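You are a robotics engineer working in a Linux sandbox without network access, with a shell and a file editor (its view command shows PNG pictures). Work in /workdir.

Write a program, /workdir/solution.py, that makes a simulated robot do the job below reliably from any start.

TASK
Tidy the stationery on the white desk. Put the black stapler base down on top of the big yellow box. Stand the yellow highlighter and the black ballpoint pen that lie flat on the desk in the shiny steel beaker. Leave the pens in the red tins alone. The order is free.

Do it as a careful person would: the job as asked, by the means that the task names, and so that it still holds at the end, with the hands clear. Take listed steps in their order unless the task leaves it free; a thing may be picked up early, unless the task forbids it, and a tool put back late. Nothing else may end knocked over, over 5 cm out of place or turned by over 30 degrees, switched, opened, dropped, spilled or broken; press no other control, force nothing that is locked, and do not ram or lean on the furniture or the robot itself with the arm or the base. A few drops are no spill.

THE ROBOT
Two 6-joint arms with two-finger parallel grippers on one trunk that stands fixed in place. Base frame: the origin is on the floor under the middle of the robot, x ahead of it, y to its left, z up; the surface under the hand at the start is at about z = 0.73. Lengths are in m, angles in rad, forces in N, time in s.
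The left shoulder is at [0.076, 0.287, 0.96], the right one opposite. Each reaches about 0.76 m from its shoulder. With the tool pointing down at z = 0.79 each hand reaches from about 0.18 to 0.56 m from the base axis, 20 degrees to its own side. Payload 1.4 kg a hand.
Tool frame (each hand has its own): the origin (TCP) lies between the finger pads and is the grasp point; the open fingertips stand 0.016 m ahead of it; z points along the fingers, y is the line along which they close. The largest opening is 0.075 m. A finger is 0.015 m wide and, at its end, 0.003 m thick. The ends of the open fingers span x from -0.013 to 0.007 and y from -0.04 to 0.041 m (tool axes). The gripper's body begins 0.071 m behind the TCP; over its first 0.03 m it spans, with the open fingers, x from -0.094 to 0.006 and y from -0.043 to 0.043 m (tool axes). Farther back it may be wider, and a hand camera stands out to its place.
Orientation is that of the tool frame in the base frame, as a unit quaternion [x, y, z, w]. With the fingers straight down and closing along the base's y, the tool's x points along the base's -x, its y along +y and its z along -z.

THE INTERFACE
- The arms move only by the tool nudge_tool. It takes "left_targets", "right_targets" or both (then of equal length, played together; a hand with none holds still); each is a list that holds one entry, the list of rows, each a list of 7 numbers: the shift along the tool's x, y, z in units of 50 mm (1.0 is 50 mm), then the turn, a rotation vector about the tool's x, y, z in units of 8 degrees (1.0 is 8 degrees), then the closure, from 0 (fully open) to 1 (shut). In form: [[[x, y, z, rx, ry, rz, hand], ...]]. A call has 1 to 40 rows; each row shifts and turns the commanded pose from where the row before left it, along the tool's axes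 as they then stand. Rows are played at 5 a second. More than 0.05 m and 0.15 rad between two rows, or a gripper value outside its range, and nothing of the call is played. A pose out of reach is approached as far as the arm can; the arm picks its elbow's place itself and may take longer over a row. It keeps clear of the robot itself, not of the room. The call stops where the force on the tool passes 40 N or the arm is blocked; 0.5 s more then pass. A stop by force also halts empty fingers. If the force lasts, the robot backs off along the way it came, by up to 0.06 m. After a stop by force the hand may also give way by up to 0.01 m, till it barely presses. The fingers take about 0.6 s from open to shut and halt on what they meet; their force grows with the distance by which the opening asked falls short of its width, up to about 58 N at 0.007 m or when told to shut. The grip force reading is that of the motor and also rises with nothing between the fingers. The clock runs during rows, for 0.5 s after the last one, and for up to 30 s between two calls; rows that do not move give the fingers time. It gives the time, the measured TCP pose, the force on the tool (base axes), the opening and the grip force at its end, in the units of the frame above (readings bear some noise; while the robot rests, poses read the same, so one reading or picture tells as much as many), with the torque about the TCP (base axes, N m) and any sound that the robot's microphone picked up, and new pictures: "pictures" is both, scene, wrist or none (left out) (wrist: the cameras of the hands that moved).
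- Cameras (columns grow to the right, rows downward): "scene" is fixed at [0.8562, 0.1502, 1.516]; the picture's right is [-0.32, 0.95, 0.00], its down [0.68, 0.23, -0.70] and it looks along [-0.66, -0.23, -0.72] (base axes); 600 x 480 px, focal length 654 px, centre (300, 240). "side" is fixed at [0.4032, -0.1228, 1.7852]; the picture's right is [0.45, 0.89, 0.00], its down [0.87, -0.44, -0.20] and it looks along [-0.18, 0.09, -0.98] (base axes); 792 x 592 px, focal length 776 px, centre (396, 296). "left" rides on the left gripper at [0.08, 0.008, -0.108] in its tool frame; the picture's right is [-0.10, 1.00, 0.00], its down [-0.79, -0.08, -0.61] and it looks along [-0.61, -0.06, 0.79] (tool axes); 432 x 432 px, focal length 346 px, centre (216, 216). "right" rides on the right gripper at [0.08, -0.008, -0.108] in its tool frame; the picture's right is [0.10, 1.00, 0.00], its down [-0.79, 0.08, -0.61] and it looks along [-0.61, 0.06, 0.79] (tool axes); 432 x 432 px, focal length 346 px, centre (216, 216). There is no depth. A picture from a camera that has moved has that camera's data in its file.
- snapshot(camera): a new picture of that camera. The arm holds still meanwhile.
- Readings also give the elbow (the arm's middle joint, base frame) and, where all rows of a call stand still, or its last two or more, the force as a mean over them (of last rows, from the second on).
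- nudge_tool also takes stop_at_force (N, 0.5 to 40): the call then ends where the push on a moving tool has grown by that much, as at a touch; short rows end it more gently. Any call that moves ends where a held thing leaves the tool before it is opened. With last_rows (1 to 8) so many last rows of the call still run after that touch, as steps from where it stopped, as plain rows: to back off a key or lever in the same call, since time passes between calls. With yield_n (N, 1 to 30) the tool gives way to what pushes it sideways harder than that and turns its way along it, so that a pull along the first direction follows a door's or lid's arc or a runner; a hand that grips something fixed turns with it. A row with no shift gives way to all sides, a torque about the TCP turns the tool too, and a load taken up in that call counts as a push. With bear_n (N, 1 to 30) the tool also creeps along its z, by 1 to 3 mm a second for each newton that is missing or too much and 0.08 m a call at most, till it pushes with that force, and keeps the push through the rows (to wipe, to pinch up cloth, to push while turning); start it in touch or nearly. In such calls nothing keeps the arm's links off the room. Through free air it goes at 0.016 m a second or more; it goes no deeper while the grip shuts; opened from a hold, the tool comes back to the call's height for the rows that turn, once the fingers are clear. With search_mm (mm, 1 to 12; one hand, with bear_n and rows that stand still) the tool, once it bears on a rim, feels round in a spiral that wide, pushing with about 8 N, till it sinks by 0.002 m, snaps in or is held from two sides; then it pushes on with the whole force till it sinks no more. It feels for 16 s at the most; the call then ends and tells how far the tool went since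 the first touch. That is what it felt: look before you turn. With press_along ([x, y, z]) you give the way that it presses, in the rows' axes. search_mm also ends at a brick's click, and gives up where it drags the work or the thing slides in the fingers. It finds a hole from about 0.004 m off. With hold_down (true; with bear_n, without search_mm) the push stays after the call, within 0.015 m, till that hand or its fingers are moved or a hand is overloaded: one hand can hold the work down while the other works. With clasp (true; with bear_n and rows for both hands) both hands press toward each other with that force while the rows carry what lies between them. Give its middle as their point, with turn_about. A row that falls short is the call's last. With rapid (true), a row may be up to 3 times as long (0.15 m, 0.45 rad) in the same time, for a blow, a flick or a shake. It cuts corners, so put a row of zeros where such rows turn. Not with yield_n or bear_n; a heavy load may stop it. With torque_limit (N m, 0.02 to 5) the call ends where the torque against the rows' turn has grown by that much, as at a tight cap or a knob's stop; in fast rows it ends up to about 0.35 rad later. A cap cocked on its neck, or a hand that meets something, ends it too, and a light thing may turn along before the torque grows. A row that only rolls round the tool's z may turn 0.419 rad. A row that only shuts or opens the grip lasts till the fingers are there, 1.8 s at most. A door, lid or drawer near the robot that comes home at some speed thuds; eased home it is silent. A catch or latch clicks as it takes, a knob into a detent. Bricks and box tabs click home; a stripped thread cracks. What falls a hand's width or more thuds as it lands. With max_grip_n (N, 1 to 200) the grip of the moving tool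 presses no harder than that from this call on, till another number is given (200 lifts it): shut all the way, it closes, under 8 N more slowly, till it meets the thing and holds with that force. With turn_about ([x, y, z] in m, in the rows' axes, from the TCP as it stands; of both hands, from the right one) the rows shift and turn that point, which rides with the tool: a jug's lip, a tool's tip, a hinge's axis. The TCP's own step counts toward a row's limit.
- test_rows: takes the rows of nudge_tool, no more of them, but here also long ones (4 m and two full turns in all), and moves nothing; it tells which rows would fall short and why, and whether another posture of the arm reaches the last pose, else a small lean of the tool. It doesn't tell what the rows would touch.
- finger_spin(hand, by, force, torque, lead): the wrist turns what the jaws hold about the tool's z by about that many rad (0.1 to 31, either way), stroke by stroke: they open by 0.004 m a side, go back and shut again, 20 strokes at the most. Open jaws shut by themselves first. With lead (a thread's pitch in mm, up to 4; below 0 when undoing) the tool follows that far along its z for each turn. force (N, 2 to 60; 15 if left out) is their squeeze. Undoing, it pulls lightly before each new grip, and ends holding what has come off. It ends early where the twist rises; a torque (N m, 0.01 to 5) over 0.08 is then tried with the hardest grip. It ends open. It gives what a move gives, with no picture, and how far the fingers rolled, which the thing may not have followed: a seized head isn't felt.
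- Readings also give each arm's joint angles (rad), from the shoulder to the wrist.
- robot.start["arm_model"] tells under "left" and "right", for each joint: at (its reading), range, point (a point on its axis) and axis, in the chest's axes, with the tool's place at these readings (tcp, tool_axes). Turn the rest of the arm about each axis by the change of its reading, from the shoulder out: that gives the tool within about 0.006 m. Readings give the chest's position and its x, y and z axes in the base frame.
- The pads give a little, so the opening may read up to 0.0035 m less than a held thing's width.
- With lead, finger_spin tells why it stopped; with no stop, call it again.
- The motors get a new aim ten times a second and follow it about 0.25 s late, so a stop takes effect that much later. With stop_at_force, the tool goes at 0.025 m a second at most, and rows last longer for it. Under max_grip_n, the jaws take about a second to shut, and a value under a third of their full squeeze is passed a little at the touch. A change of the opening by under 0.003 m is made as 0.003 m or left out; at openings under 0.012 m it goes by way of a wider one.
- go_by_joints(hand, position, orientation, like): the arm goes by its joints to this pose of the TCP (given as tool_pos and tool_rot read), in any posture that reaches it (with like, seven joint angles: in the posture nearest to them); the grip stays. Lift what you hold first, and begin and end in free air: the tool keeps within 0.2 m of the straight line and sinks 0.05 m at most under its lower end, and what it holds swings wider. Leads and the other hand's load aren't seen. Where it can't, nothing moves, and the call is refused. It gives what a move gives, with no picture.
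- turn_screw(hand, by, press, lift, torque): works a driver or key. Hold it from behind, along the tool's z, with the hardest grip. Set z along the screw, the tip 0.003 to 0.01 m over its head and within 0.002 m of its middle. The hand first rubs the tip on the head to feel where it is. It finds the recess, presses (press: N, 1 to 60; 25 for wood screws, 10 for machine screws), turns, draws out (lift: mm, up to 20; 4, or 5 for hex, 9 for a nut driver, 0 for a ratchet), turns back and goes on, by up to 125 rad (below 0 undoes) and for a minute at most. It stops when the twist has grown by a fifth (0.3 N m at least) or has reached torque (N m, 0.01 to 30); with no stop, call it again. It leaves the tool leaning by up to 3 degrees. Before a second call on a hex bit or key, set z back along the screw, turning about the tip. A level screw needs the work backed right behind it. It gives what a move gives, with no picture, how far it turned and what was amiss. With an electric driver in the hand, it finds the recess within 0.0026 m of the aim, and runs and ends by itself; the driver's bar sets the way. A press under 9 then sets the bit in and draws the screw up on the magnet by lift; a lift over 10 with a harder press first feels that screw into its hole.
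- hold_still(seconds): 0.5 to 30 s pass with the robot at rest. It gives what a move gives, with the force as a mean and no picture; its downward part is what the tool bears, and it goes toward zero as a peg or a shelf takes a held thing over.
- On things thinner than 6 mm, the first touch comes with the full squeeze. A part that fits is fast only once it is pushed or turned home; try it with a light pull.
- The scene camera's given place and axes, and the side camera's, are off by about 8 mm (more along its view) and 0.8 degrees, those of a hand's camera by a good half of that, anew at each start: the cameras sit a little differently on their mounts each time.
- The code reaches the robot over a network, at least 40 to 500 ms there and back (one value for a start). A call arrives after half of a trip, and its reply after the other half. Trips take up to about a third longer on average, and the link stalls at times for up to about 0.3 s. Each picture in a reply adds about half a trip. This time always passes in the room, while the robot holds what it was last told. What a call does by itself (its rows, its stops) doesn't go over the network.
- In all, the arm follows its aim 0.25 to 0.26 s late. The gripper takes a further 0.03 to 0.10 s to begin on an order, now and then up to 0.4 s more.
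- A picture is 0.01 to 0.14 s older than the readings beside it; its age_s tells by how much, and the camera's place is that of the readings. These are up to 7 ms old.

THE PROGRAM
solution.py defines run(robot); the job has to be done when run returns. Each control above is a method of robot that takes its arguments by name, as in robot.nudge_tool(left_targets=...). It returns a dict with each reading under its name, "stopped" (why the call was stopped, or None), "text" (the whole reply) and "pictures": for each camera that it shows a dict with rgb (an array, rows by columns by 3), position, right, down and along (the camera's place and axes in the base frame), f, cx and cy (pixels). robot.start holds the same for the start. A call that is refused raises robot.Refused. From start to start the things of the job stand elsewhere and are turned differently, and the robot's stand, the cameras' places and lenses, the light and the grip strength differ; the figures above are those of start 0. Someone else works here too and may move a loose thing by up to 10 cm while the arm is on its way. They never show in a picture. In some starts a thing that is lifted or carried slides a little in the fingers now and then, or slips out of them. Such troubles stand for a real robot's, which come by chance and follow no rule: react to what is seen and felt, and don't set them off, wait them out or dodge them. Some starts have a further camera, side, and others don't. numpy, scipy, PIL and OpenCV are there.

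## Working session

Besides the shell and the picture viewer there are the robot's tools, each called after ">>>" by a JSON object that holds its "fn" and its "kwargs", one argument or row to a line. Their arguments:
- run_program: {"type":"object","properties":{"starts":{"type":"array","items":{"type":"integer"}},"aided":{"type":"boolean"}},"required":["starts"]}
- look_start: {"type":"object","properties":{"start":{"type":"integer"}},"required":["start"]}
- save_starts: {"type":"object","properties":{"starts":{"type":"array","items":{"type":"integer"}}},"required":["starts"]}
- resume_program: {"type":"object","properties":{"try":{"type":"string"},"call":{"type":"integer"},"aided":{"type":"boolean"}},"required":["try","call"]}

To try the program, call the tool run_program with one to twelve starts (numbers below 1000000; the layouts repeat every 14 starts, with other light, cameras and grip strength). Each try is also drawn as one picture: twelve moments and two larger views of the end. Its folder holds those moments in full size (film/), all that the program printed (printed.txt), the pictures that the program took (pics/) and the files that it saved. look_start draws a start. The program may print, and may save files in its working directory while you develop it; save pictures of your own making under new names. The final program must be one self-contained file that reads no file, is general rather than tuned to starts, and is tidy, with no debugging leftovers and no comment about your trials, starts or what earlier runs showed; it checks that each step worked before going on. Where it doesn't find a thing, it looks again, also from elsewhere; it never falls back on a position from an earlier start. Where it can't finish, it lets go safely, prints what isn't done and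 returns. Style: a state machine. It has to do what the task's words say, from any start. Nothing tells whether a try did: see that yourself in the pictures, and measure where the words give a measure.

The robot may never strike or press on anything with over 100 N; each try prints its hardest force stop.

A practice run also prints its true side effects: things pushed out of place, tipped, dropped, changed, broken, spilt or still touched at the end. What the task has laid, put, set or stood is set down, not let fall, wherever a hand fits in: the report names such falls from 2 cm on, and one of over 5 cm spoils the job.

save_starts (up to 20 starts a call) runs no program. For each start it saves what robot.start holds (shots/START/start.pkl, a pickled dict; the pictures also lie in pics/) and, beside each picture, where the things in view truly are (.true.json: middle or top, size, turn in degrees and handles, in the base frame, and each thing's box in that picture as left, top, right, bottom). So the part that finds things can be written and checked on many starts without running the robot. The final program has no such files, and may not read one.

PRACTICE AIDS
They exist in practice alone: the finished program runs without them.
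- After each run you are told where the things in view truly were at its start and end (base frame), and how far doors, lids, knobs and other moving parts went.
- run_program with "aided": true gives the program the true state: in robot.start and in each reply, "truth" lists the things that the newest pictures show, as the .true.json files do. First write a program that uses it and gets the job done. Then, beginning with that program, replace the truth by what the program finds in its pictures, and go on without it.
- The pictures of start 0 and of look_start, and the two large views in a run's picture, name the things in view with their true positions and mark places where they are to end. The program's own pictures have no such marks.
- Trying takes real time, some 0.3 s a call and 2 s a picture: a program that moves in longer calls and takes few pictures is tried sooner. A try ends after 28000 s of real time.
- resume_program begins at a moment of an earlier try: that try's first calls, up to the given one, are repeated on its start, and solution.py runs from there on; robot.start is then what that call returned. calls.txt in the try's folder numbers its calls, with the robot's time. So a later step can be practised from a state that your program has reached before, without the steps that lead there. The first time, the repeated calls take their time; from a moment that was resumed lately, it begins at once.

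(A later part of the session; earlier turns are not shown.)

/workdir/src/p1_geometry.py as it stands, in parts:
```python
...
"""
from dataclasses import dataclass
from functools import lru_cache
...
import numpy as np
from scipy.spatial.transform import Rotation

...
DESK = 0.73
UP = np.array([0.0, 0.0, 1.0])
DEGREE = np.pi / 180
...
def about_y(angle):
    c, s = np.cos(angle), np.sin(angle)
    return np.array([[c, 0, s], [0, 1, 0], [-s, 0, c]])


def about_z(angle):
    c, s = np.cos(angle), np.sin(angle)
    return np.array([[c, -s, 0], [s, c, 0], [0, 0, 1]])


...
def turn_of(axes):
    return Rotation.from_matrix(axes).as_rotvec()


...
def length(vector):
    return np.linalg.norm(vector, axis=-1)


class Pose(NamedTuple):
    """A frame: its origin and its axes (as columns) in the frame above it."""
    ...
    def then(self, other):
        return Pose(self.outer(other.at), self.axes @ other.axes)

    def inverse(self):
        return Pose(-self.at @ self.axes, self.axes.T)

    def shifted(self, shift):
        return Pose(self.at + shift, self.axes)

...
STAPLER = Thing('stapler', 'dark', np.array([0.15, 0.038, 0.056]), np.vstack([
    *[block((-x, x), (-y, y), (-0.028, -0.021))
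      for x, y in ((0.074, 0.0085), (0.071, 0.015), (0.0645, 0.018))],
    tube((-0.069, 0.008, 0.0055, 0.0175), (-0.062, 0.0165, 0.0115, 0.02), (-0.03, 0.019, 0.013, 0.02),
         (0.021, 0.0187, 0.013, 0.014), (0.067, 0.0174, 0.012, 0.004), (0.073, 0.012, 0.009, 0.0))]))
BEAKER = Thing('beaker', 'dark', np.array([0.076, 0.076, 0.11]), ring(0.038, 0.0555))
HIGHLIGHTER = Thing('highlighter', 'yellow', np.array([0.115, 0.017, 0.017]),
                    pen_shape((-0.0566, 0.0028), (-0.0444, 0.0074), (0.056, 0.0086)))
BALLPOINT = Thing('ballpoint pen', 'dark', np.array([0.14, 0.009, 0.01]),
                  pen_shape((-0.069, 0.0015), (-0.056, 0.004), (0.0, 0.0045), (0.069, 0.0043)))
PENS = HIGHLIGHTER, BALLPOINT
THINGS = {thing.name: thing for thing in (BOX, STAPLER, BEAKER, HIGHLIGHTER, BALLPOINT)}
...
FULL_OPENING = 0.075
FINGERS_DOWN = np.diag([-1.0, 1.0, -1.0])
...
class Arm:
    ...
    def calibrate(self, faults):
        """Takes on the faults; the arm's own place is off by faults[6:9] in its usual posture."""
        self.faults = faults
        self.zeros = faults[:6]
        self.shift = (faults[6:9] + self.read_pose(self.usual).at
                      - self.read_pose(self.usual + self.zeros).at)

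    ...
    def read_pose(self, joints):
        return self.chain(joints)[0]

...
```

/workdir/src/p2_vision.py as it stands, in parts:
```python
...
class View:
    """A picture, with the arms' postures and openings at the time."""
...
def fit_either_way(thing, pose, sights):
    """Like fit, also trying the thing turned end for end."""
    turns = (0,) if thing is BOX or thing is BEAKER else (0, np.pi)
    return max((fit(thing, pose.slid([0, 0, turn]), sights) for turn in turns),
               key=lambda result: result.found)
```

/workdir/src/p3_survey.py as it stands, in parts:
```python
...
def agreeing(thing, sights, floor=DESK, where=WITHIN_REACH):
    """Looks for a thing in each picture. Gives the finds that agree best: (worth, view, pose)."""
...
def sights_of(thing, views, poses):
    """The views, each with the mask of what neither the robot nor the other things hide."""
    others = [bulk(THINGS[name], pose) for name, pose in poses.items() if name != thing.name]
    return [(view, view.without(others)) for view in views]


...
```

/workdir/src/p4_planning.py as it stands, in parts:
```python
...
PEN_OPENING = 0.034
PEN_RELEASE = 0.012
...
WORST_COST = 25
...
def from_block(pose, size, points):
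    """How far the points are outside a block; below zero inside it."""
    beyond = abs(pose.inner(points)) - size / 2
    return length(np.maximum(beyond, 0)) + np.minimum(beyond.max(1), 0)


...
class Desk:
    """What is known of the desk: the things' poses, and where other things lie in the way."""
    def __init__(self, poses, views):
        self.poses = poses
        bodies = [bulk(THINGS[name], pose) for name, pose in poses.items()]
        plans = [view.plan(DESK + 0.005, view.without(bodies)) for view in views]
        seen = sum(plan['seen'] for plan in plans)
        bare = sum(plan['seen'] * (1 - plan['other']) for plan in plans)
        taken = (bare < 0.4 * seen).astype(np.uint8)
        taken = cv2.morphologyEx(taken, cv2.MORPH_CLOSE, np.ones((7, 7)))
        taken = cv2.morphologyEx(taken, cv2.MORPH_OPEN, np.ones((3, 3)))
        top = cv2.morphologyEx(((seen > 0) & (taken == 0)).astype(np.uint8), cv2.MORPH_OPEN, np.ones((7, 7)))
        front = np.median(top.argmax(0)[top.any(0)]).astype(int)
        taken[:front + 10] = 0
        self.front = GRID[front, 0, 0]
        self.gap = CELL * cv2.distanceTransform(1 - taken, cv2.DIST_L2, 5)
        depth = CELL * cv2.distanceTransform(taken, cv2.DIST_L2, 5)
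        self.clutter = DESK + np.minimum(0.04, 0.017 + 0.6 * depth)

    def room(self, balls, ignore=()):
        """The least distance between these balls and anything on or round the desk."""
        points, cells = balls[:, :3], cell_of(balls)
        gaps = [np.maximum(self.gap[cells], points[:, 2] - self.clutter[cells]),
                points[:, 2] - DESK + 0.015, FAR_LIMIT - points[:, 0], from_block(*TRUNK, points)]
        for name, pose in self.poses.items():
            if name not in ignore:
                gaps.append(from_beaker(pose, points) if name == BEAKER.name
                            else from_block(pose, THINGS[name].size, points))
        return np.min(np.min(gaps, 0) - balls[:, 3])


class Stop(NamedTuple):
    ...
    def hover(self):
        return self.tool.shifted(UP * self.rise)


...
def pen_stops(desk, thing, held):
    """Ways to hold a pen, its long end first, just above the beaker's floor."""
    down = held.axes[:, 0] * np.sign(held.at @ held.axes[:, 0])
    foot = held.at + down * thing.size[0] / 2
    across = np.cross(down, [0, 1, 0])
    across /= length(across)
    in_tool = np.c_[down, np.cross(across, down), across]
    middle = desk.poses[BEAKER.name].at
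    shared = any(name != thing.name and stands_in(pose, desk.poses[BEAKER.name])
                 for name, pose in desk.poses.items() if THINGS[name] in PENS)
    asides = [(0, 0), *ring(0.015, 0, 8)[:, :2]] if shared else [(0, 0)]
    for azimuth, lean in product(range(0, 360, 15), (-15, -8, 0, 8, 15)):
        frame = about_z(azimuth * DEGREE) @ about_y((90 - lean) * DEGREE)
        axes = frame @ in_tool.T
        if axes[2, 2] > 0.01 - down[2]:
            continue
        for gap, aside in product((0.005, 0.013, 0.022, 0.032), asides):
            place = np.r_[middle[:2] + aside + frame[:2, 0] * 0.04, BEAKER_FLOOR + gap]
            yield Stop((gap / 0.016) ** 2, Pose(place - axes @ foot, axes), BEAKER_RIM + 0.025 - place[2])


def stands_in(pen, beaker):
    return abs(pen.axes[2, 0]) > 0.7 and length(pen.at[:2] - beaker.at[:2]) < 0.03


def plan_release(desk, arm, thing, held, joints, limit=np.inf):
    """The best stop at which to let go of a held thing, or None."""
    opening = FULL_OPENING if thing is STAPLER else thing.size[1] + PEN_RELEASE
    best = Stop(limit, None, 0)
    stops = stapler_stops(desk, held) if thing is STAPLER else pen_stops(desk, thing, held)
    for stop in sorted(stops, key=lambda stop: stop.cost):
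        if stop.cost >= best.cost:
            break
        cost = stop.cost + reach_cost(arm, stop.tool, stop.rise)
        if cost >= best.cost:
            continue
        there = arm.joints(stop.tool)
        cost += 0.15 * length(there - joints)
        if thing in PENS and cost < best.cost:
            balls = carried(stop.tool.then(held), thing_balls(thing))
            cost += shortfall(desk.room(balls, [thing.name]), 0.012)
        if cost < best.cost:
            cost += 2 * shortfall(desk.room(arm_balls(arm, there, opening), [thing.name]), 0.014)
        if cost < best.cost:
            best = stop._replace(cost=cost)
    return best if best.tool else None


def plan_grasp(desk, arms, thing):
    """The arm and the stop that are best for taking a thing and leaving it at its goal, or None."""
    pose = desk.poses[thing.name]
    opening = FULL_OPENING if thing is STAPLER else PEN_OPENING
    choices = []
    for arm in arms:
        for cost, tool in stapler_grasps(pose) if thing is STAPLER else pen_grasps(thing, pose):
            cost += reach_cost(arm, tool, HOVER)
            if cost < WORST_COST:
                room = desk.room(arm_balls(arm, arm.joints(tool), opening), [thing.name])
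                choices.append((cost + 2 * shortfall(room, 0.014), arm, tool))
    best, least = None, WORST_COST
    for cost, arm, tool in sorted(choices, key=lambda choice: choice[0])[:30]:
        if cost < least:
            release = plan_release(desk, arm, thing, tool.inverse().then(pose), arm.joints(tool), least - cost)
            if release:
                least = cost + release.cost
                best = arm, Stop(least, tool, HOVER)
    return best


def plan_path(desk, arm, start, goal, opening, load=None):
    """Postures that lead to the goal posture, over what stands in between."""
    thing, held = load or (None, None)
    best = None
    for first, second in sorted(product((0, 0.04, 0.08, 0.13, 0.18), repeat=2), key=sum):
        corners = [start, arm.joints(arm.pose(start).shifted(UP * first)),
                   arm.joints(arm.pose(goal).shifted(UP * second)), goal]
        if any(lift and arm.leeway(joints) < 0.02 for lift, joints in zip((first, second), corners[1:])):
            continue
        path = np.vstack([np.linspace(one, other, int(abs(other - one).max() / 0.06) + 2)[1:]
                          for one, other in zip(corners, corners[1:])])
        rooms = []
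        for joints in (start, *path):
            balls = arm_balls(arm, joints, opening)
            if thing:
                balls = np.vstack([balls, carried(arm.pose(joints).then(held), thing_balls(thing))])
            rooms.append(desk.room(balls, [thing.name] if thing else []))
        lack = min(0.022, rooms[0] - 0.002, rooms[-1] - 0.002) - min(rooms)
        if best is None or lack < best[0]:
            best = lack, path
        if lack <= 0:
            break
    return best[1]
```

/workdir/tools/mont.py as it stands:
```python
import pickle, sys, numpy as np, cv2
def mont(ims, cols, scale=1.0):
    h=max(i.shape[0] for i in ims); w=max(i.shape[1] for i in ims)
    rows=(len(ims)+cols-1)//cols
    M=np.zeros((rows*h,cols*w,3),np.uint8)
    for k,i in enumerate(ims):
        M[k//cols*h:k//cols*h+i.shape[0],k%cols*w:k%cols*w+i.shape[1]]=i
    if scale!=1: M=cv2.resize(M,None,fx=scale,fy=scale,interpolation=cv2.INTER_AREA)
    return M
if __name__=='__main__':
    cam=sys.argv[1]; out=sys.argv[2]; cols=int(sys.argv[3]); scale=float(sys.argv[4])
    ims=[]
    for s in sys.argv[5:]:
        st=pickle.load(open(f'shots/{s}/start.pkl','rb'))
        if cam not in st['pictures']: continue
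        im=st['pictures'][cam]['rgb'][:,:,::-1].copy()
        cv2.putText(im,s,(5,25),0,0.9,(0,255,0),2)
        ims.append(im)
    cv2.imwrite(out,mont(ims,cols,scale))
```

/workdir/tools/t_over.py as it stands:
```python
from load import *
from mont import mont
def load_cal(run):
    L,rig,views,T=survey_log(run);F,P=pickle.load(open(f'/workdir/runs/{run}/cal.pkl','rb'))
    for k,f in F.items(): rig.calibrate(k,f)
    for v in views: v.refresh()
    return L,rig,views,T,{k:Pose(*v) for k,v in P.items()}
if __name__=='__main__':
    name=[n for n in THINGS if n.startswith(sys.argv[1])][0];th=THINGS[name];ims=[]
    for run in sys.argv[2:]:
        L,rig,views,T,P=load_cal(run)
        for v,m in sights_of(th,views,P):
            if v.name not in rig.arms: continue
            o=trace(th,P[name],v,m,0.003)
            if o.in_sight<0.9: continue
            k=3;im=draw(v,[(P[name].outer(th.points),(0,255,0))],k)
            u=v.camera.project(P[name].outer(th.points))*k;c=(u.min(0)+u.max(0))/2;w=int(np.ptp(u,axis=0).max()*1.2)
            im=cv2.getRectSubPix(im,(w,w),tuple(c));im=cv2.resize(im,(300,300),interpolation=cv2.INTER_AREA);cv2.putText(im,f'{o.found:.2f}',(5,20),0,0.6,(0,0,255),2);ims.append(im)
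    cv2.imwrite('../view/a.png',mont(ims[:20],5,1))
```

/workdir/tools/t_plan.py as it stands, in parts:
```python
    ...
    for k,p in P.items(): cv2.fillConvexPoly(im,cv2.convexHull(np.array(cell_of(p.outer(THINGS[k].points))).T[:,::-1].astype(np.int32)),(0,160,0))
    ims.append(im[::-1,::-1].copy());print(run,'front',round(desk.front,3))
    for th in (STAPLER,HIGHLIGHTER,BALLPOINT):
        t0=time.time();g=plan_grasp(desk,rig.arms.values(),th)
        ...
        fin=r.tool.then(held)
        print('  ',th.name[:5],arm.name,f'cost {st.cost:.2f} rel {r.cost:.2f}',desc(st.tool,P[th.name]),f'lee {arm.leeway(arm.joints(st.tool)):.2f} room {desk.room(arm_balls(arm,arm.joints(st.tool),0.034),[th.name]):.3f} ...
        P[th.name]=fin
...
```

View /workdir/view/a.png

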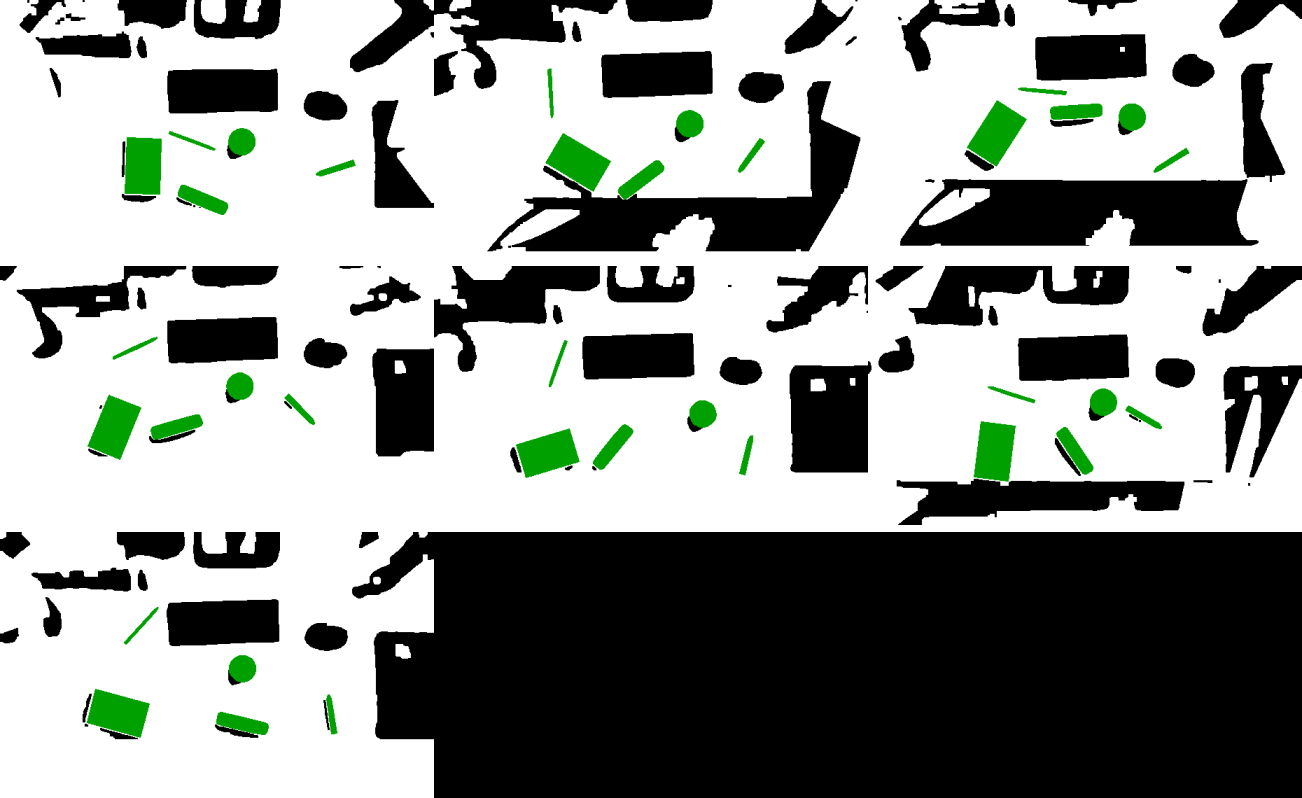

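```bash
cd /workdir && python - <<'EOF'
p='/workdir/src/p4_planning.py';s=open(p).read()
old=s[s.index("        taken = cv2.morphologyEx(taken, cv2.MORPH_CLOSE"):s.index("        self.gap = CELL")]
new='''        taken = cv2.morphologyEx(taken, cv2.MORPH_CLOSE, np.ones((7, 7)))
        floor = (taken[:, abs(GRID[0, :, 1]) < 0.25].mean(1) > 0.6) & (GRID[:, 0, 0] < 0.45)
        taken[:np.flatnonzero(floor).max(initial=0) + 6] = 0
        places = np.c_[GRID.reshape(-1, 2), np.full(taken.size, DESK)]
        shaded = np.any([from_block(pose, THINGS[name].size, places) < 0.022
                         for name, pose in poses.items()], 0)
        _, blobs = cv2.connectedComponents(cv2.morphologyEx(taken, cv2.MORPH_OPEN, np.ones((3, 3))))
        solid = np.bincount(blobs.ravel(), ~shaded * taken.ravel()) > 20
        taken = solid[blobs].astype(np.uint8)
'''
s=s.replace(old,new)
s=s.replace('''    def room(self, balls, ignore=()):''','''    def supposing(self, poses):
        """The same desk with other poses of the things."""
        other = copy(self)
        other.poses = poses
        return other

    def in_beaker(self, name):
        pose, beaker = self.poses[name], self.poses.get(BEAKER.name)
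        return bool(beaker) and abs(pose.axes[2, 0]) > 0.7 and length(pose.at[:2] - beaker.at[:2]) < 0.03

    def room(self, balls, ignore=()):''')
old=s[s.index("    shared = any(name != thing.name"):s.index("    asides = ")]
s=s.replace(old,"    shared = any(desk.in_beaker(name) for name in desk.poses if name != thing.name)\n")
old=s[s.index("def stands_in("):s.index("def plan_release(")]
s=s.replace(old,"")
s=s.replace("""    best, least = None, WORST_COST
    for cost, arm, tool in sorted(choices, key=lambda choice: choice[0])[:30]:
        if cost < least:
            release = plan_release(desk, arm,""","""    if thing in PENS:
        desk = desk.supposing({name: pose for name, pose in desk.poses.items() if not desk.in_beaker(name)})
    best, least = None, WORST_COST
    for cost, arm, tool in sorted(choices, key=lambda choice: choice[0])[:30]:
        if cost < least:
            release = plan_release(desk, arm,""")
s=s.replace("repeat=2), key=sum):","repeat=2),\n                                key=lambda lifts: lifts[0] + 2.5 * lifts[1]):")
open(p,'w').write(s)
p='/workdir/src/p1_geometry.py';s=open(p).read()
s=s.replace("from dataclasses import","from copy import copy\nfrom dataclasses import")
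open(p,'w').write(s)
EOF
cat > src/p5_driving.py <<'EOF'


# ---------------------------------------------------------------------------- driving

BRISK, STEADY, SLOW = 0.036, 0.02, 0.008       # m a row; the turn is 3.6 rad for each m


class Trouble(Exception):
    """A step didn't go as planned."""


class Driver:
    """Moves the arms and takes pictures, and keeps the newest readings."""

    def __init__(self, robot):
        self.robot, self.reading, self.rig = robot, robot.start, Rig(robot.start)
        self.aims = {hand: arm.read_pose(self.joints(hand)) for hand, arm in self.rig.arms.items()}
        self.asked = dict.fromkeys(self.aims, FULL_OPENING)

    def joints(self, hand):
        return np.delete(self.reading[hand + '_joint angles'], 2)

    def opening(self, hand):
        return self.reading[hand + '_width']

    def tool(self, hand):
        return self.rig.arms[hand].pose(self.joints(hand))

    def play(self, hand, aims, pace, opening=None):
        """Leads the commanded pose through these poses, which are given as the motors read."""
        if opening is not None:
            self.asked[hand] = opening
        closure = float(np.clip(1 - self.asked[hand] / FULL_OPENING, 0, 1))
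        aims = [self.aims[hand], *aims]
        spans = [max(length(other.at - one.at), length(turn_of(one.axes.T @ other.axes)) / 3.6) + 1e-6
                 for one, other in zip(aims, aims[1:])]
        marks = np.r_[0, np.cumsum(spans)]
        times = np.linspace(0, marks[-1], int(marks[-1] / pace) + 2)
        places = np.stack([np.interp(times, marks, values) for values in np.transpose([aim.at for aim in aims])], 1)
        turns = Slerp(marks, Rotation.from_matrix([aim.axes for aim in aims]))(times).as_matrix()
        poses = [Pose(*pair) for pair in zip(places, turns)]
        steps = [one.inverse().then(other) for one, other in zip(poses, poses[1:] + poses[-1:])]
        rows = [[*(step.at / 0.05).tolist(), *(turn_of(step.axes) / (8 * DEGREE)).tolist(), closure]
                for step in steps]
        for first in range(0, len(rows), 40):
            try:
                self.reading = self.robot.nudge_tool(**{hand + '_targets': [rows[first:first + 40]]})
            except self.robot.Refused as refusal:
                self.aims[hand] = poses[first]
                raise Trouble(f'a move of the {hand} hand was refused: {refusal}')
            if self.reading['stopped'] or 'out of reach' in self.reading['text']:
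                self.aims[hand] = self.rig.arms[hand].read_pose(self.joints(hand))
                raise Trouble(f"the {hand} hand was stopped: {self.reading['stopped'] or 'out of reach'}")
        self.aims[hand] = aims[-1]

    def travel(self, hand, path, pace, opening=None):
        """Goes through these postures."""
        self.play(hand, [self.rig.arms[hand].read_pose(joints) for joints in path], pace, opening)

    def ease(self, hand, goal, pace, opening=None):
        """Goes straight to a true pose, allowing for how far the arm trails its command."""
        arm, aim = self.rig.arms[hand], self.aims[hand]
        joints = arm.joints(goal)
        if joints is None:
            raise Trouble(f'the {hand} hand cannot reach its goal')
        wanted, now = arm.read_pose(joints), arm.read_pose(self.joints(hand))
        lag = aim.at - now.at
        lag *= min(1, 0.012 / (length(lag) + 1e-9))
        self.play(hand, [Pose(wanted.at + lag, aim.axes @ now.axes.T @ wanted.axes)], pace, opening)

    def grip(self, hand, opening):
        """Moves the fingers alone and waits for them."""
        self.play(hand, [self.aims[hand]], SLOW, opening)
        self.reading = self.robot.hold_still(seconds=0.6)

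    def look(self, *cameras):
        """New views from these cameras."""
        postures = {hand: (self.joints(hand), self.opening(hand)) for hand in self.rig.arms}
        return [View(self.rig, name, self.robot.snapshot(camera=name)['pictures'][name], postures)
                for name in cameras]
EOF
cat > src/p6_job.py <<'EOF'


# ---------------------------------------------------------------------------- the job

# Poses of the left tool (x, y, z, yaw and tilt in degrees); the right one mirrors them.
PARKED = (0.3, 0.36, 0.98, 0, -10)
TOUR = [(0.46, 0.26, 0.97, 0, -8), (0.42, 0.26, 0.97, -75, 0), (0.42, 0.14, 0.94, -90, 15),
        (0.3, 0.12, 0.93, -15, -25), (0.4, 0.06, 0.96, 45, -5), (0.3, 0.06, 0.98, -10, 0),
        (0.28, 0.2, 0.99, 0, 0)]


def station(arm, x, y, z, yaw, tilt):
    return Pose(np.array([x, y * arm.side, z]),
                about_z(yaw * DEGREE * arm.side) @ about_y(tilt * DEGREE) @ FINGERS_DOWN)


def evidence(result):
    return result.found - 0.5 * result.in_sight


def locate(thing, views, poses, floor=DESK):
    """Where a thing lies now, or None if the views don't show it."""
    sights = sights_of(thing, views, poses)
    results = [fit_either_way(thing, pose, sights) for _, _, pose in agreeing(thing, sights, floor)[:2]]
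    if thing.name in poses:
        results.append(fit(thing, poses[thing.name], sights))
    best = max(results, key=evidence, default=None)
    print('  locate', thing.name, best and (best.pose.at.round(3), round(best.in_sight, 2), round(best.quality, 2)))
    return best.pose if best and best.quality > 0.55 and best.in_sight > 0.4 else None


class Job:
    def __init__(self, robot):
        self.driver = Driver(robot)
        self.rig = self.driver.rig
        self.todo = [HIGHLIGHTER, BALLPOINT, STAPLER]

    def go(self, arm, goal, opening=None, load=None):
        driver = self.driver
        path = plan_path(self.desk, arm, driver.joints(arm.name), arm.joints(goal), driver.opening(arm.name), load)
        driver.travel(arm.name, path, STEADY if load else BRISK, opening)

    def survey(self):
        driver = self.driver
        for hand, arm in self.rig.arms.items():
            driver.play(hand, [station(arm, *PARKED)], BRISK)
        views = driver.look(*self.rig.fixed)
        for hand, arm in self.rig.arms.items():
            for pose in TOUR:
                driver.play(hand, [station(arm, *pose)], BRISK)
                views += driver.look(hand)
            driver.play(hand, [station(arm, *PARKED)], BRISK)
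        self.desk = Desk(calibrate(self.rig, views), views)
        return self.choose

    def choose(self):
        if not self.todo:
            return None
        self.thing = self.todo.pop(0)
        self.arm, self.stop = plan_grasp(self.desk, self.rig.arms.values(), self.thing)
        return self.approach

    def approach(self):
        self.go(self.arm, self.stop.hover, FULL_OPENING)
        views = self.driver.look(self.arm.name, *self.rig.fixed)
        pose = locate(self.thing, views, self.desk.poses)
        if pose:
            self.desk.poses[self.thing.name] = pose
            self.arm, self.stop = plan_grasp(self.desk, [self.arm], self.thing)
            if length(self.stop.hover.at - self.driver.tool(self.arm.name).at) > 0.025:
                return self.approach
        return self.grasp

    def grasp(self):
        driver, hand, thing, tool = self.driver, self.arm.name, self.thing, self.stop.tool
        opening = FULL_OPENING if thing is STAPLER else PEN_OPENING
        driver.ease(hand, tool.shifted(UP * 0.045), STEADY, opening)
        driver.ease(hand, tool.shifted(UP * 0.018), SLOW)
        driver.ease(hand, tool.shifted(UP * (-0.003 if thing in PENS else 0)), SLOW)
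        print('  at grasp', ((driver.tool(hand).at - tool.at) * 1000).round(1))
        driver.look(hand)
        driver.grip(hand, 0)
        print('  closed', ((driver.tool(hand).at - tool.at) * 1000).round(1), driver.opening(hand))
        pose = self.desk.poses[thing.name]
        held = driver.tool(hand).inverse().then(pose)
        self.held = Pose(held.at * [1, 0, 1], tool.inverse().then(pose).axes)
        driver.ease(hand, tool.shifted(UP * 0.04), SLOW)
        return self.carry

    def carry(self):
        driver, hand, thing = self.driver, self.arm.name, self.thing
        self.stop = plan_release(self.desk, self.arm, thing, self.held, driver.joints(hand))
        self.go(self.arm, self.stop.hover, load=(thing, self.held))
        driver.look(hand, *self.rig.fixed)
        return self.set_down

    def set_down(self):
        driver, hand, thing, tool = self.driver, self.arm.name, self.thing, self.stop.tool
        if thing is STAPLER:
            driver.ease(hand, tool.shifted(UP * 0.014), SLOW)
            driver.ease(hand, tool.shifted(UP * -0.004), SLOW)
        else:
            driver.ease(hand, tool.shifted(UP * (self.stop.rise - 0.02)), SLOW)
            driver.ease(hand, tool.shifted(UP * 0.03), SLOW * 1.5)
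            driver.ease(hand, tool, SLOW)
        print('  at release', ((driver.tool(hand).at - tool.at) * 1000).round(1), driver.opening(hand))
        driver.look(hand, *self.rig.fixed)
        driver.grip(hand, FULL_OPENING if thing is STAPLER else thing.size[1] + PEN_RELEASE)
        self.desk.poses[thing.name] = tool.then(self.held)
        back = UP * 0.07 if thing is STAPLER else UP * 0.03 - tool.axes[:, 2] * 0.04
        driver.ease(hand, tool.shifted(back), SLOW)
        self.go(self.arm, station(self.arm, *PARKED))
        driver.grip(hand, FULL_OPENING)
        driver.look(*self.rig.fixed)
        return self.choose


def run(robot):
    job = Job(robot)
    state = job.survey
    while state:
        print(state.__name__)
        try:
            state = state()
        except Trouble as trouble:
            print(trouble, job.driver.reading['text'][:400])
            return
EOF
sed -i 's/from scipy.spatial.transform import Rotation$/from scipy.spatial.transform import Rotation, Slerp/' src/p1_geometry.py
cat > src/dev_footer.py <<'EOF'


# ---- dev only
import pickle, traceback
_run = run


class _Rec:
    def __init__(self, robot):
        self._r, self.start, self.Refused, self.log = robot, robot.start, robot.Refused, []

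    def __getattr__(self, name):
        def call(**kw):
            r = getattr(self._r, name)(**kw)
            self.log.append((name, kw, r))
            return r
        return call


def run(robot):
    rec = _Rec(robot)
    try:
        _run(rec)
    except Exception:
        traceback.print_exc()
    finally:
        pickle.dump((robot.start, rec.log), open('rec.pkl', 'wb'))
EOF
cat > build.sh <<'EOF'
#!/bin/bash
cd /workdir; cat src/p[0-9]_*.py > solution.py; [ "$1" = dev ] && cat src/dev_footer.py >> solution.py; python -m py_compile solution.py && wc -l solution.py
EOF
chmod +x build.sh; ./build.sh dev; cd tools; sed -i "s/,'front',round(desk.front,3)//; s/np.arccos(abs(fin.axes\[2,0\]))/np.arccos(min(1,abs(fin.axes[2,0])))/; s/(STAPLER,HIGHLIGHTER,BALLPOINT)/(HIGHLIGHTER,BALLPOINT,STAPLER)/" t_plan.py; python t_plan.py 006_start{0,1,2,3,4,5,6}
```

```text
1098 solution.py
006_start0
   highl right cost 12.92 rel 4.88 side +1 end +1 tilt 9 roll 0 lee 0.99 room 0.000 | rise 0.096 lean 15 az -30 room 0.014 path 25 zmax 1.00 t 1.4
   ballp left cost 13.05 rel 10.45 side +1 end +1 tilt 0 roll 7 lee 0.52 room 0.000 | rise 0.106 lean 8 az -60 room 0.006 path 34 zmax 1.02 t 1.6
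   stapl left cost 8.21 rel 0.21 side -1 end +1 tilt -0 roll 0 lee 0.95 room 0.000 | rise 0.030 lean 90 az 0 room 0.016 path 22 zmax 0.84 t 0.1
006_start1
   highl right cost 12.88 rel 4.84 side +1 end +1 tilt 9 roll 0 lee 0.69 room 0.000 | rise 0.096 lean 15 az 0 room 0.014 path 32 zmax 1.00 t 1.4
   ballp left cost 15.49 rel 14.67 side -1 end -1 tilt 18 roll 0 lee 0.95 room 0.000 | rise 0.096 lean 0 az -105 room 0.001 path 34 zmax 0.98 t 0.8
   stapl left cost 8.23 rel 0.23 side +1 end +1 tilt -0 roll 0 lee 0.72 room 0.000 | rise 0.030 lean 90 az 0 room 0.016 path 24 zmax 0.84 t 0.1
006_start2
   highl right cost 12.76 rel 4.72 side +1 end +1 tilt 9 roll 0 lee 0.91 room 0.000 | rise 0.096 lean 15 az -45 room 0.014 path 30 zmax 1.00 t 1.4
   ballp left cost 13.52 rel 10.96 side +1 end -1 tilt -0 roll -7 lee 0.43 room 0.000 | rise 0.096 lean 8 az -30 room 0.009 path 33 zmax 1.05 t 1.3
   stapl left cost 8.85 rel 0.21 side +1 end +1 tilt -20 roll 0 lee 0.43 room 0.000 | rise 0.030 lean 90 az -32 room 0.015 path 21 zmax 0.85 t 0.1
006_start3
   highl right cost 13.01 rel 4.97 side +1 end +1 tilt 9 roll 0 lee 0.56 room 0.000 | rise 0.096 lean 15 az -30 room 0.014 path 28 zmax 1.00 t 1.1
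   ballp left cost 12.84 rel 6.57 side +1 end +1 tilt 9 roll 0 lee 0.17 room 0.000 | rise 0.106 lean 0 az -75 room 0.012 path 39 zmax 0.98 t 1.6
   stapl left cost 8.10 rel 0.10 side -1 end +1 tilt -0 roll 0 lee 0.82 room 0.000 | rise 0.030 lean 90 az 0 room 0.016 path 11 zmax 0.84 t 0.1
006_start4
   highl right cost 13.42 rel 4.88 side +1 end -1 tilt 9 roll 0 lee 0.90 room 0.000 | rise 0.096 lean 15 az -15 room 0.013 path 22 zmax 0.99 t 1.2
   ballp left cost 13.99 rel 8.39 side -1 end -1 tilt 18 roll 0 lee 1.01 room 0.000 | rise 0.096 lean 0 az 15 room 0.014 path 32 zmax 1.02 t 1.0
   stapl left cost 8.20 rel 0.20 side -1 end +1 tilt -0 roll 0 lee 0.88 room 0.000 | rise 0.030 lean 90 az 0 room 0.016 path 20 zmax 0.85 t 0.1
006_start5
   highl right cost 19.80 rel 10.64 side -1 end -1 tilt 27 roll 0 lee 0.80 room 0.000 | rise 0.096 lean 15 az -30 room 0.002 path 30 zmax 0.96 t 1.2
   ballp left cost 12.71 rel 6.47 side +1 end +1 tilt 9 roll 0 lee 0.69 room 0.000 | rise 0.106 lean 0 az -75 room 0.012 path 42 zmax 0.98 t 1.9
   stapl left cost 8.22 rel 0.22 side +1 end +1 tilt -0 roll 0 lee 0.73 room 0.000 | rise 0.030 lean 90 az 0 room 0.016 path 24 zmax 0.84 t 0.1
006_start6
   highl right cost 13.52 rel 4.86 side +1 end -1 tilt 18 roll 0 lee 0.53 room 0.000 | rise 0.096 lean 15 az -15 room 0.014 path 18 zmax 0.99 t 1.4
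   ballp left cost 13.39 rel 11.07 side -1 end +1 tilt 18 roll 0 lee 0.99 room 0.000 | rise 0.096 lean 0 az -105 room 0.005 path 44 zmax 0.99 t 1.0
   stapl left cost 8.27 rel 0.27 side -1 end +1 tilt -0 roll 0 lee 0.73 room 0.000 | rise 0.030 lean 90 az 0 room 0.016 path 19 zmax 0.85 t 0.1
```

```bash
cd /workdir && sed -i 's/solid = np.bincount(blobs.ravel(), ~shaded \* taken.ravel()) > 20/solid = np.bincount(blobs.ravel(), ~shaded \& (blobs.ravel() > 0)) > 20/' src/p4_planning.py && ./build.sh dev && cd tools && python t_plan.py 006_start{0,1,2,3,4,5,6}
```

```text
1098 solution.py
006_start0
   highl right cost 2.58 rel 2.54 side +1 end +1 tilt 9 roll 0 lee 0.99 room 0.015 | rise 0.106 lean 15 az -30 room 0.011 path 25 zmax 1.00 t 1.5
   ballp left cost 3.94 rel 7.26 side -1 end +1 tilt 18 roll -7 lee 0.52 room 0.013 | rise 0.106 lean 0 az -105 room 0.008 path 60 zmax 0.99 t 0.8
   stapl left cost 0.21 rel 0.21 side -1 end +1 tilt -0 roll 0 lee 0.95 room 0.023 | rise 0.030 lean 90 az 0 room 0.016 path 22 zmax 0.84 t 0.1
006_start1
   highl right cost 2.48 rel 2.32 side +1 end +1 tilt 18 roll 0 lee 0.47 room 0.015 | rise 0.106 lean 8 az 75 room 0.012 path 25 zmax 1.00 t 1.4
   ballp left cost 6.11 rel 19.68 side -1 end -1 tilt 18 roll 0 lee 0.95 room 0.015 | rise 0.123 lean 15 az -105 room -0.005 path 34 zmax 0.98 t 0.7
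   stapl left cost 0.23 rel 0.23 side +1 end +1 tilt -0 roll 0 lee 0.72 room 0.031 | rise 0.030 lean 90 az 0 room 0.016 path 24 zmax 0.84 t 0.1
006_start2
   highl right cost 2.41 rel 2.25 side +1 end +1 tilt 18 roll 0 lee 0.77 room 0.015 | rise 0.106 lean 8 az -45 room 0.012 path 31 zmax 1.00 t 1.7
   ballp left cost 3.01 rel 6.56 side +1 end -1 tilt -0 roll -7 lee 0.43 room 0.008 | rise 0.115 lean 0 az 15 room 0.006 path 31 zmax 1.01 t 0.7
   stapl left cost 0.85 rel 0.21 side +1 end +1 tilt -20 roll 0 lee 0.43 room 0.030 | rise 0.030 lean 90 az -32 room 0.015 path 21 zmax 0.85 t 0.1
006_start3
   highl right cost 2.83 rel 2.29 side +1 end +1 tilt 9 roll 7 lee 0.45 room 0.012 | rise 0.106 lean 15 az 90 room 0.012 path 24 zmax 1.00 t 1.0
   ballp left cost 0.55 rel 7.63 side +1 end +1 tilt 18 roll 0 lee 0.21 room 0.015 | rise 0.096 lean 15 az -90 room 0.013 path 46 zmax 0.98 t 0.7
   stapl left cost 0.10 rel 0.10 side -1 end +1 tilt -0 roll 0 lee 0.82 room 0.031 | rise 0.030 lean 90 az 0 room 0.016 path 11 zmax 0.84 t 0.1
006_start4
   highl right cost 3.91 rel 2.71 side +1 end -1 tilt 27 roll 7 lee 0.53 room 0.014 | rise 0.106 lean 15 az 75 room 0.010 path 22 zmax 0.99 t 1.4
   ballp left cost 4.02 rel 7.57 side -1 end -1 tilt 27 roll 0 lee 1.26 room 0.015 | rise 0.106 lean 0 az 15 room 0.008 path 30 zmax 1.02 t 0.7
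   stapl left cost 0.20 rel 0.20 side -1 end +1 tilt -0 roll 0 lee 0.88 room 0.031 | rise 0.030 lean 90 az 0 room 0.016 path 20 zmax 0.85 t 0.1
006_start5
   highl right cost 7.51 rel 6.10 side -1 end -1 tilt 35 roll 0 lee 0.70 room 0.015 | rise 0.096 lean 15 az -30 room 0.007 path 30 zmax 0.96 t 1.4
   ballp left cost 0.35 rel 4.25 side +1 end +1 tilt 9 roll 0 lee 0.69 room 0.015 | rise 0.123 lean 0 az 15 room 0.010 path 36 zmax 0.98 t 0.6
   stapl left cost 0.22 rel 0.22 side +1 end +1 tilt -0 roll 0 lee 0.73 room 0.031 | rise 0.030 lean 90 az 0 room 0.016 path 24 zmax 0.84 t 0.1
006_start6
   highl right cost 4.06 rel 3.40 side +1 end -1 tilt 18 roll 0 lee 0.53 room 0.015 | rise 0.106 lean 15 az 90 room 0.008 path 20 zmax 0.99 t 1.5
   ballp left cost 1.84 rel 6.84 side -1 end +1 tilt 27 roll 0 lee 1.17 room 0.015 | rise 0.106 lean 0 az 30 room 0.012 path 26 zmax 0.99 t 0.8
   stapl left cost 0.27 rel 0.27 side -1 end +1 tilt -0 roll 0 lee 0.73 room 0.031 | rise 0.030 lean 90 az 0 room 0.016 path 19 zmax 0.85 t 0.1
```

>>> {"fn": "run_program", "kwargs": {
  "starts": [4],
  "aided": true
}}

```text
start 4: the program ran to its end; ended at 213 s after 121 calls; force stops 0; side effects: none; picture: runs/007_start4/film.png
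truly, at the start (base frame, m): stapler middle [0.321, 0.123, 0.746], turned 141.0 degrees; photo paper box middle [0.303, 0.31, 0.755], turned 107.0 degrees; highlighter middle [0.298, -0.256, 0.739], turned 166.0 degrees; steel beaker middle [0.414, -0.131, 0.785], turned -177.0 degrees; ballpoint pen middle [0.558, 0.281, 0.735], turned -19.0 degrees; computer mouse middle [0.54, -0.24, 0.749], turned -10.0 degrees; document folder middle [0.4, -0.498, 0.747], turned -88.0 degrees; document folder middle [0.4, -0.498, 0.74], turned -89.0 degrees; document folder middle [0.4, -0.498, 0.733], turned -91.0 degrees; sticky note pad middle [0.5, -0.5, 0.755], turned -65.0 degrees; stapler arm middle [0.32, 0.124, 0.771], turned to -0.0 degrees (shut 0.0, open 9.0); lid middle [0.68, -0.335, 0.833], turned -90.0 degrees; keyboard right key middle [0.542, -0.076, 0.743], slid to -0.0 (shut 0.0, open 0.003); glue bottle middle [0.68, -0.335, 0.784], turned -90.0 degrees; keyboard down key middle [0.563, -0.075, 0.743], slid to -0.0 (shut 0.0, open 0.003); pencil middle [0.699, -0.378, 0.819], turned 94.0 degrees
truly, at the end (base frame, m): stapler middle [0.304, 0.31, 0.796], turned 107.0 degrees; photo paper box middle [0.303, 0.311, 0.755], turned 107.0 degrees; highlighter middle [0.425, -0.13, 0.792], turned 161.0 degrees; steel beaker middle [0.414, -0.131, 0.785], turned -177.0 degrees; ballpoint pen middle [0.404, -0.141, 0.804], turned 105.0 degrees; stapler arm middle [0.304, 0.311, 0.821], turned to -0.0 degrees (shut 0.0, open 9.0); document folder middle [0.4, -0.498, 0.747], turned -88.0 degrees; document folder middle [0.4, -0.498, 0.74], turned -89.0 degrees; document folder middle [0.4, -0.498, 0.733], turned -91.0 degrees; sticky note pad middle [0.5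, -0.5, 0.755], turned -65.0 degrees; computer mouse middle [0.54, -0.24, 0.749], turned -10.0 degrees; keyboard ctrl key middle [0.533, 0.178, 0.743], slid to -0.0 (shut 0.0, open 0.003); keyboard fn key middle [0.534, 0.149, 0.743], slid to -0.0 (shut 0.0, open 0.003); keyboard shift key middle [0.555, 0.169, 0.743], slid to -0.0 (shut 0.0, open 0.003); keyboard caps key middle [0.576, 0.175, 0.743], slid to -0.0 (shut 0.0, open 0.003); keyboard alt key middle [0.536, 0.12, 0.743], slid to -0.0 (shut 0.0, open 0.003)
truly, parts that move: stapler arm turns from 0 (shut) to 9 (open) degrees: -0 at the start, -0 to 0.1 on the way, -0 at the end; keyboard right key slides from 0 (shut) to 3 (open) mm: -0 at the start, -0 to -0 on the way, -0 at the end; keyboard down key slides from 0 (shut) to 3 (open) mm: -0 at the start, -0 to -0 on the way, -0 at the end; keyboard ctrl key slides from 0 (shut) to 3 (open) mm: -0 at the start, -0 to -0 on the way, -0 at the end; keyboard fn key slides from 0 (shut) to 3 (open) mm: -0 at the start, -0 to -0 on the way, -0 at the end; keyboard shift key slides from 0 (shut) to 3 (open) mm: -0 at the start, -0 to -0 on the way, -0 at the end; keyboard caps key slides from 0 (shut) to 3 (open) mm: -0 at the start, -0 to -0 on the way, -0 at the end; keyboard y key slides from 0 (shut) to 3 (open) mm: -0 at the start, -0 to -0 on the way, -0 at the end
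survey
choose
approach
  locate highlighter (array([ 0.298, -0.254,  0.738]), np.float64(2.15), np.float64(0.88))
grasp
  at grasp [-1.9  0.1 -2.4]
  closed [-2.   0.4 -2.4] 0.0154
carry
set_down
  at release [0.1 1.1 1. ] 0.0154
choose
approach
  locate ballpoint pen (array([0.56 , 0.284, 0.735]), np.float64(2.19), np.float64(0.97))
grasp
  at grasp [-1.  -0.9 -0.9]
  closed [-1.  -0.9 -0.9] 0.0076
carry
set_down
  at release [-1.2 -0.1 -0. ] 0.0076
choose
approach
  locate stapler (array([0.323, 0.126, 0.758]), np.float64(1.79), np.float64(0.97))
grasp
  at grasp [ 0.8 -0.4 -0.3]
  closed [ 1.  -0.6 -0.6] 0.0336
carry
set_down
  at release [1.6 1.1 1.2] 0.0336
choose
```

View /workdir/runs/007_start4/film.png

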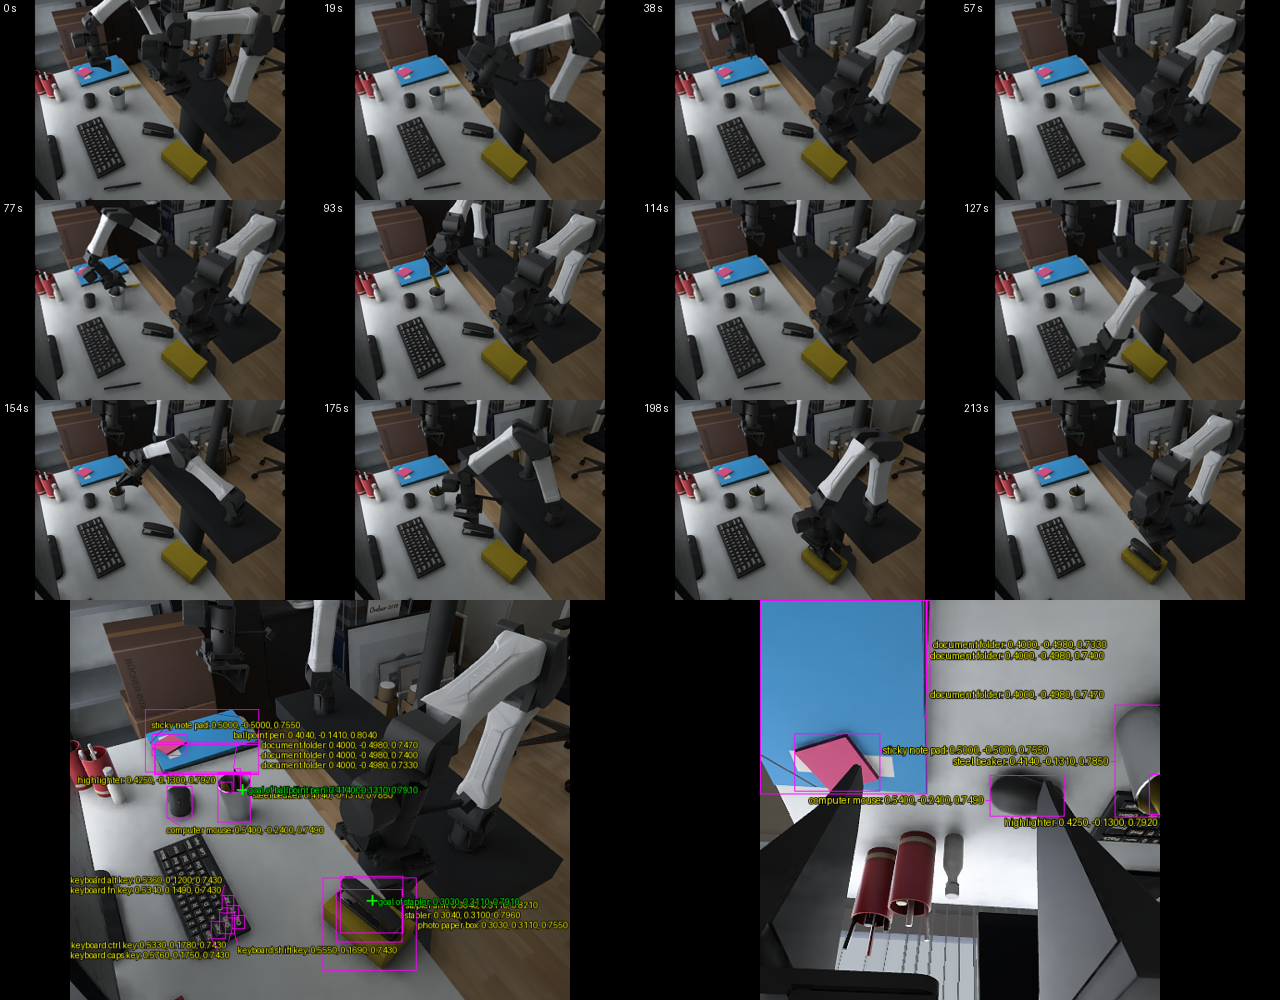

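```bash
cd /workdir
cat > tools/recm.py <<'EOF'
import pickle, sys, numpy as np, cv2
sys.path.insert(0,'/workdir/tools')
from mont import mont
# recm.py RUN cams cols scale first_call last_call
st,L=pickle.load(open(f'/workdir/runs/{sys.argv[1]}/rec.pkl','rb'))
cams=sys.argv[2].split(',');ims=[];a,b=(int(sys.argv[5]),int(sys.argv[6])) if len(sys.argv)>5 else (0,9999)
for i,(n,kw,r) in enumerate(L):
    for c in cams:
        if a<=i<=b and c in r.get('pictures',{}):
            im=r['pictures'][c]['rgb'][:,:,::-1].copy();im=(255*(im/255)**0.75).astype(np.uint8)
            cv2.putText(im,f"{i} {c}",(5,20),0,0.7,(0,255,0),2);ims.append(im)
print(len(ims));cv2.imwrite('/workdir/view/a.png',mont(ims,int(sys.argv[3]),float(sys.argv[4])))
EOF
python tools/recm.py 007_start4 left,right 4 0.85 36 200; tail -5 runs/007_start4/calls.txt | cut -c1-200
```

```text
11
117 208.6 s nudge_tool
118 209.9 s nudge_tool
119 211.4 s hold_still
120 211.8 s snapshot
121 212.5 s snapshot
```

View /workdir/view/a.png

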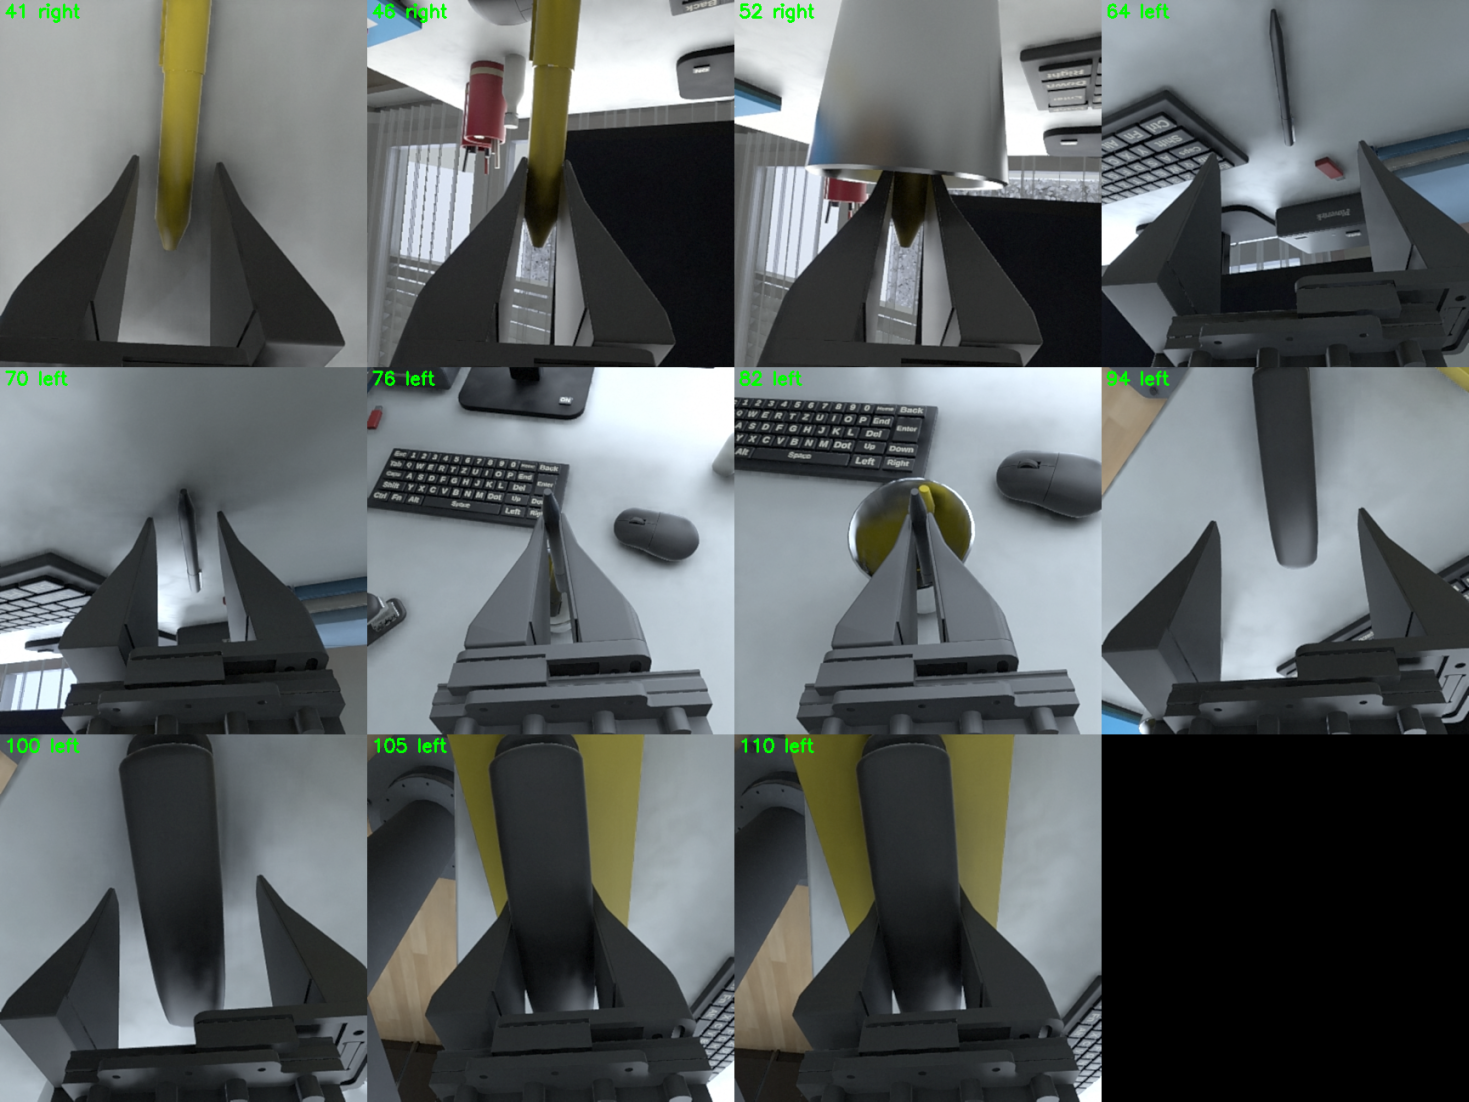

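```bash
cd /workdir && python - <<'EOF'
p='src/dev_footer.py';s=open(p).read()
s=s.replace("    rec = _Rec(robot)\n","    rec = _Rec(robot)\n    import sys\n    out, sys.stdout = sys.stdout, open('dev.txt', 'w')\n")
s=s.replace("        traceback.print_exc()\n","        traceback.print_exc(file=sys.stdout)\n")
s=s.replace("        pickle.dump(","        sys.stdout.close()\n        sys.stdout = out\n        pickle.dump(")
open(p,'w').write(s)
EOF
./build.sh dev
```

```text
1102 solution.py
```

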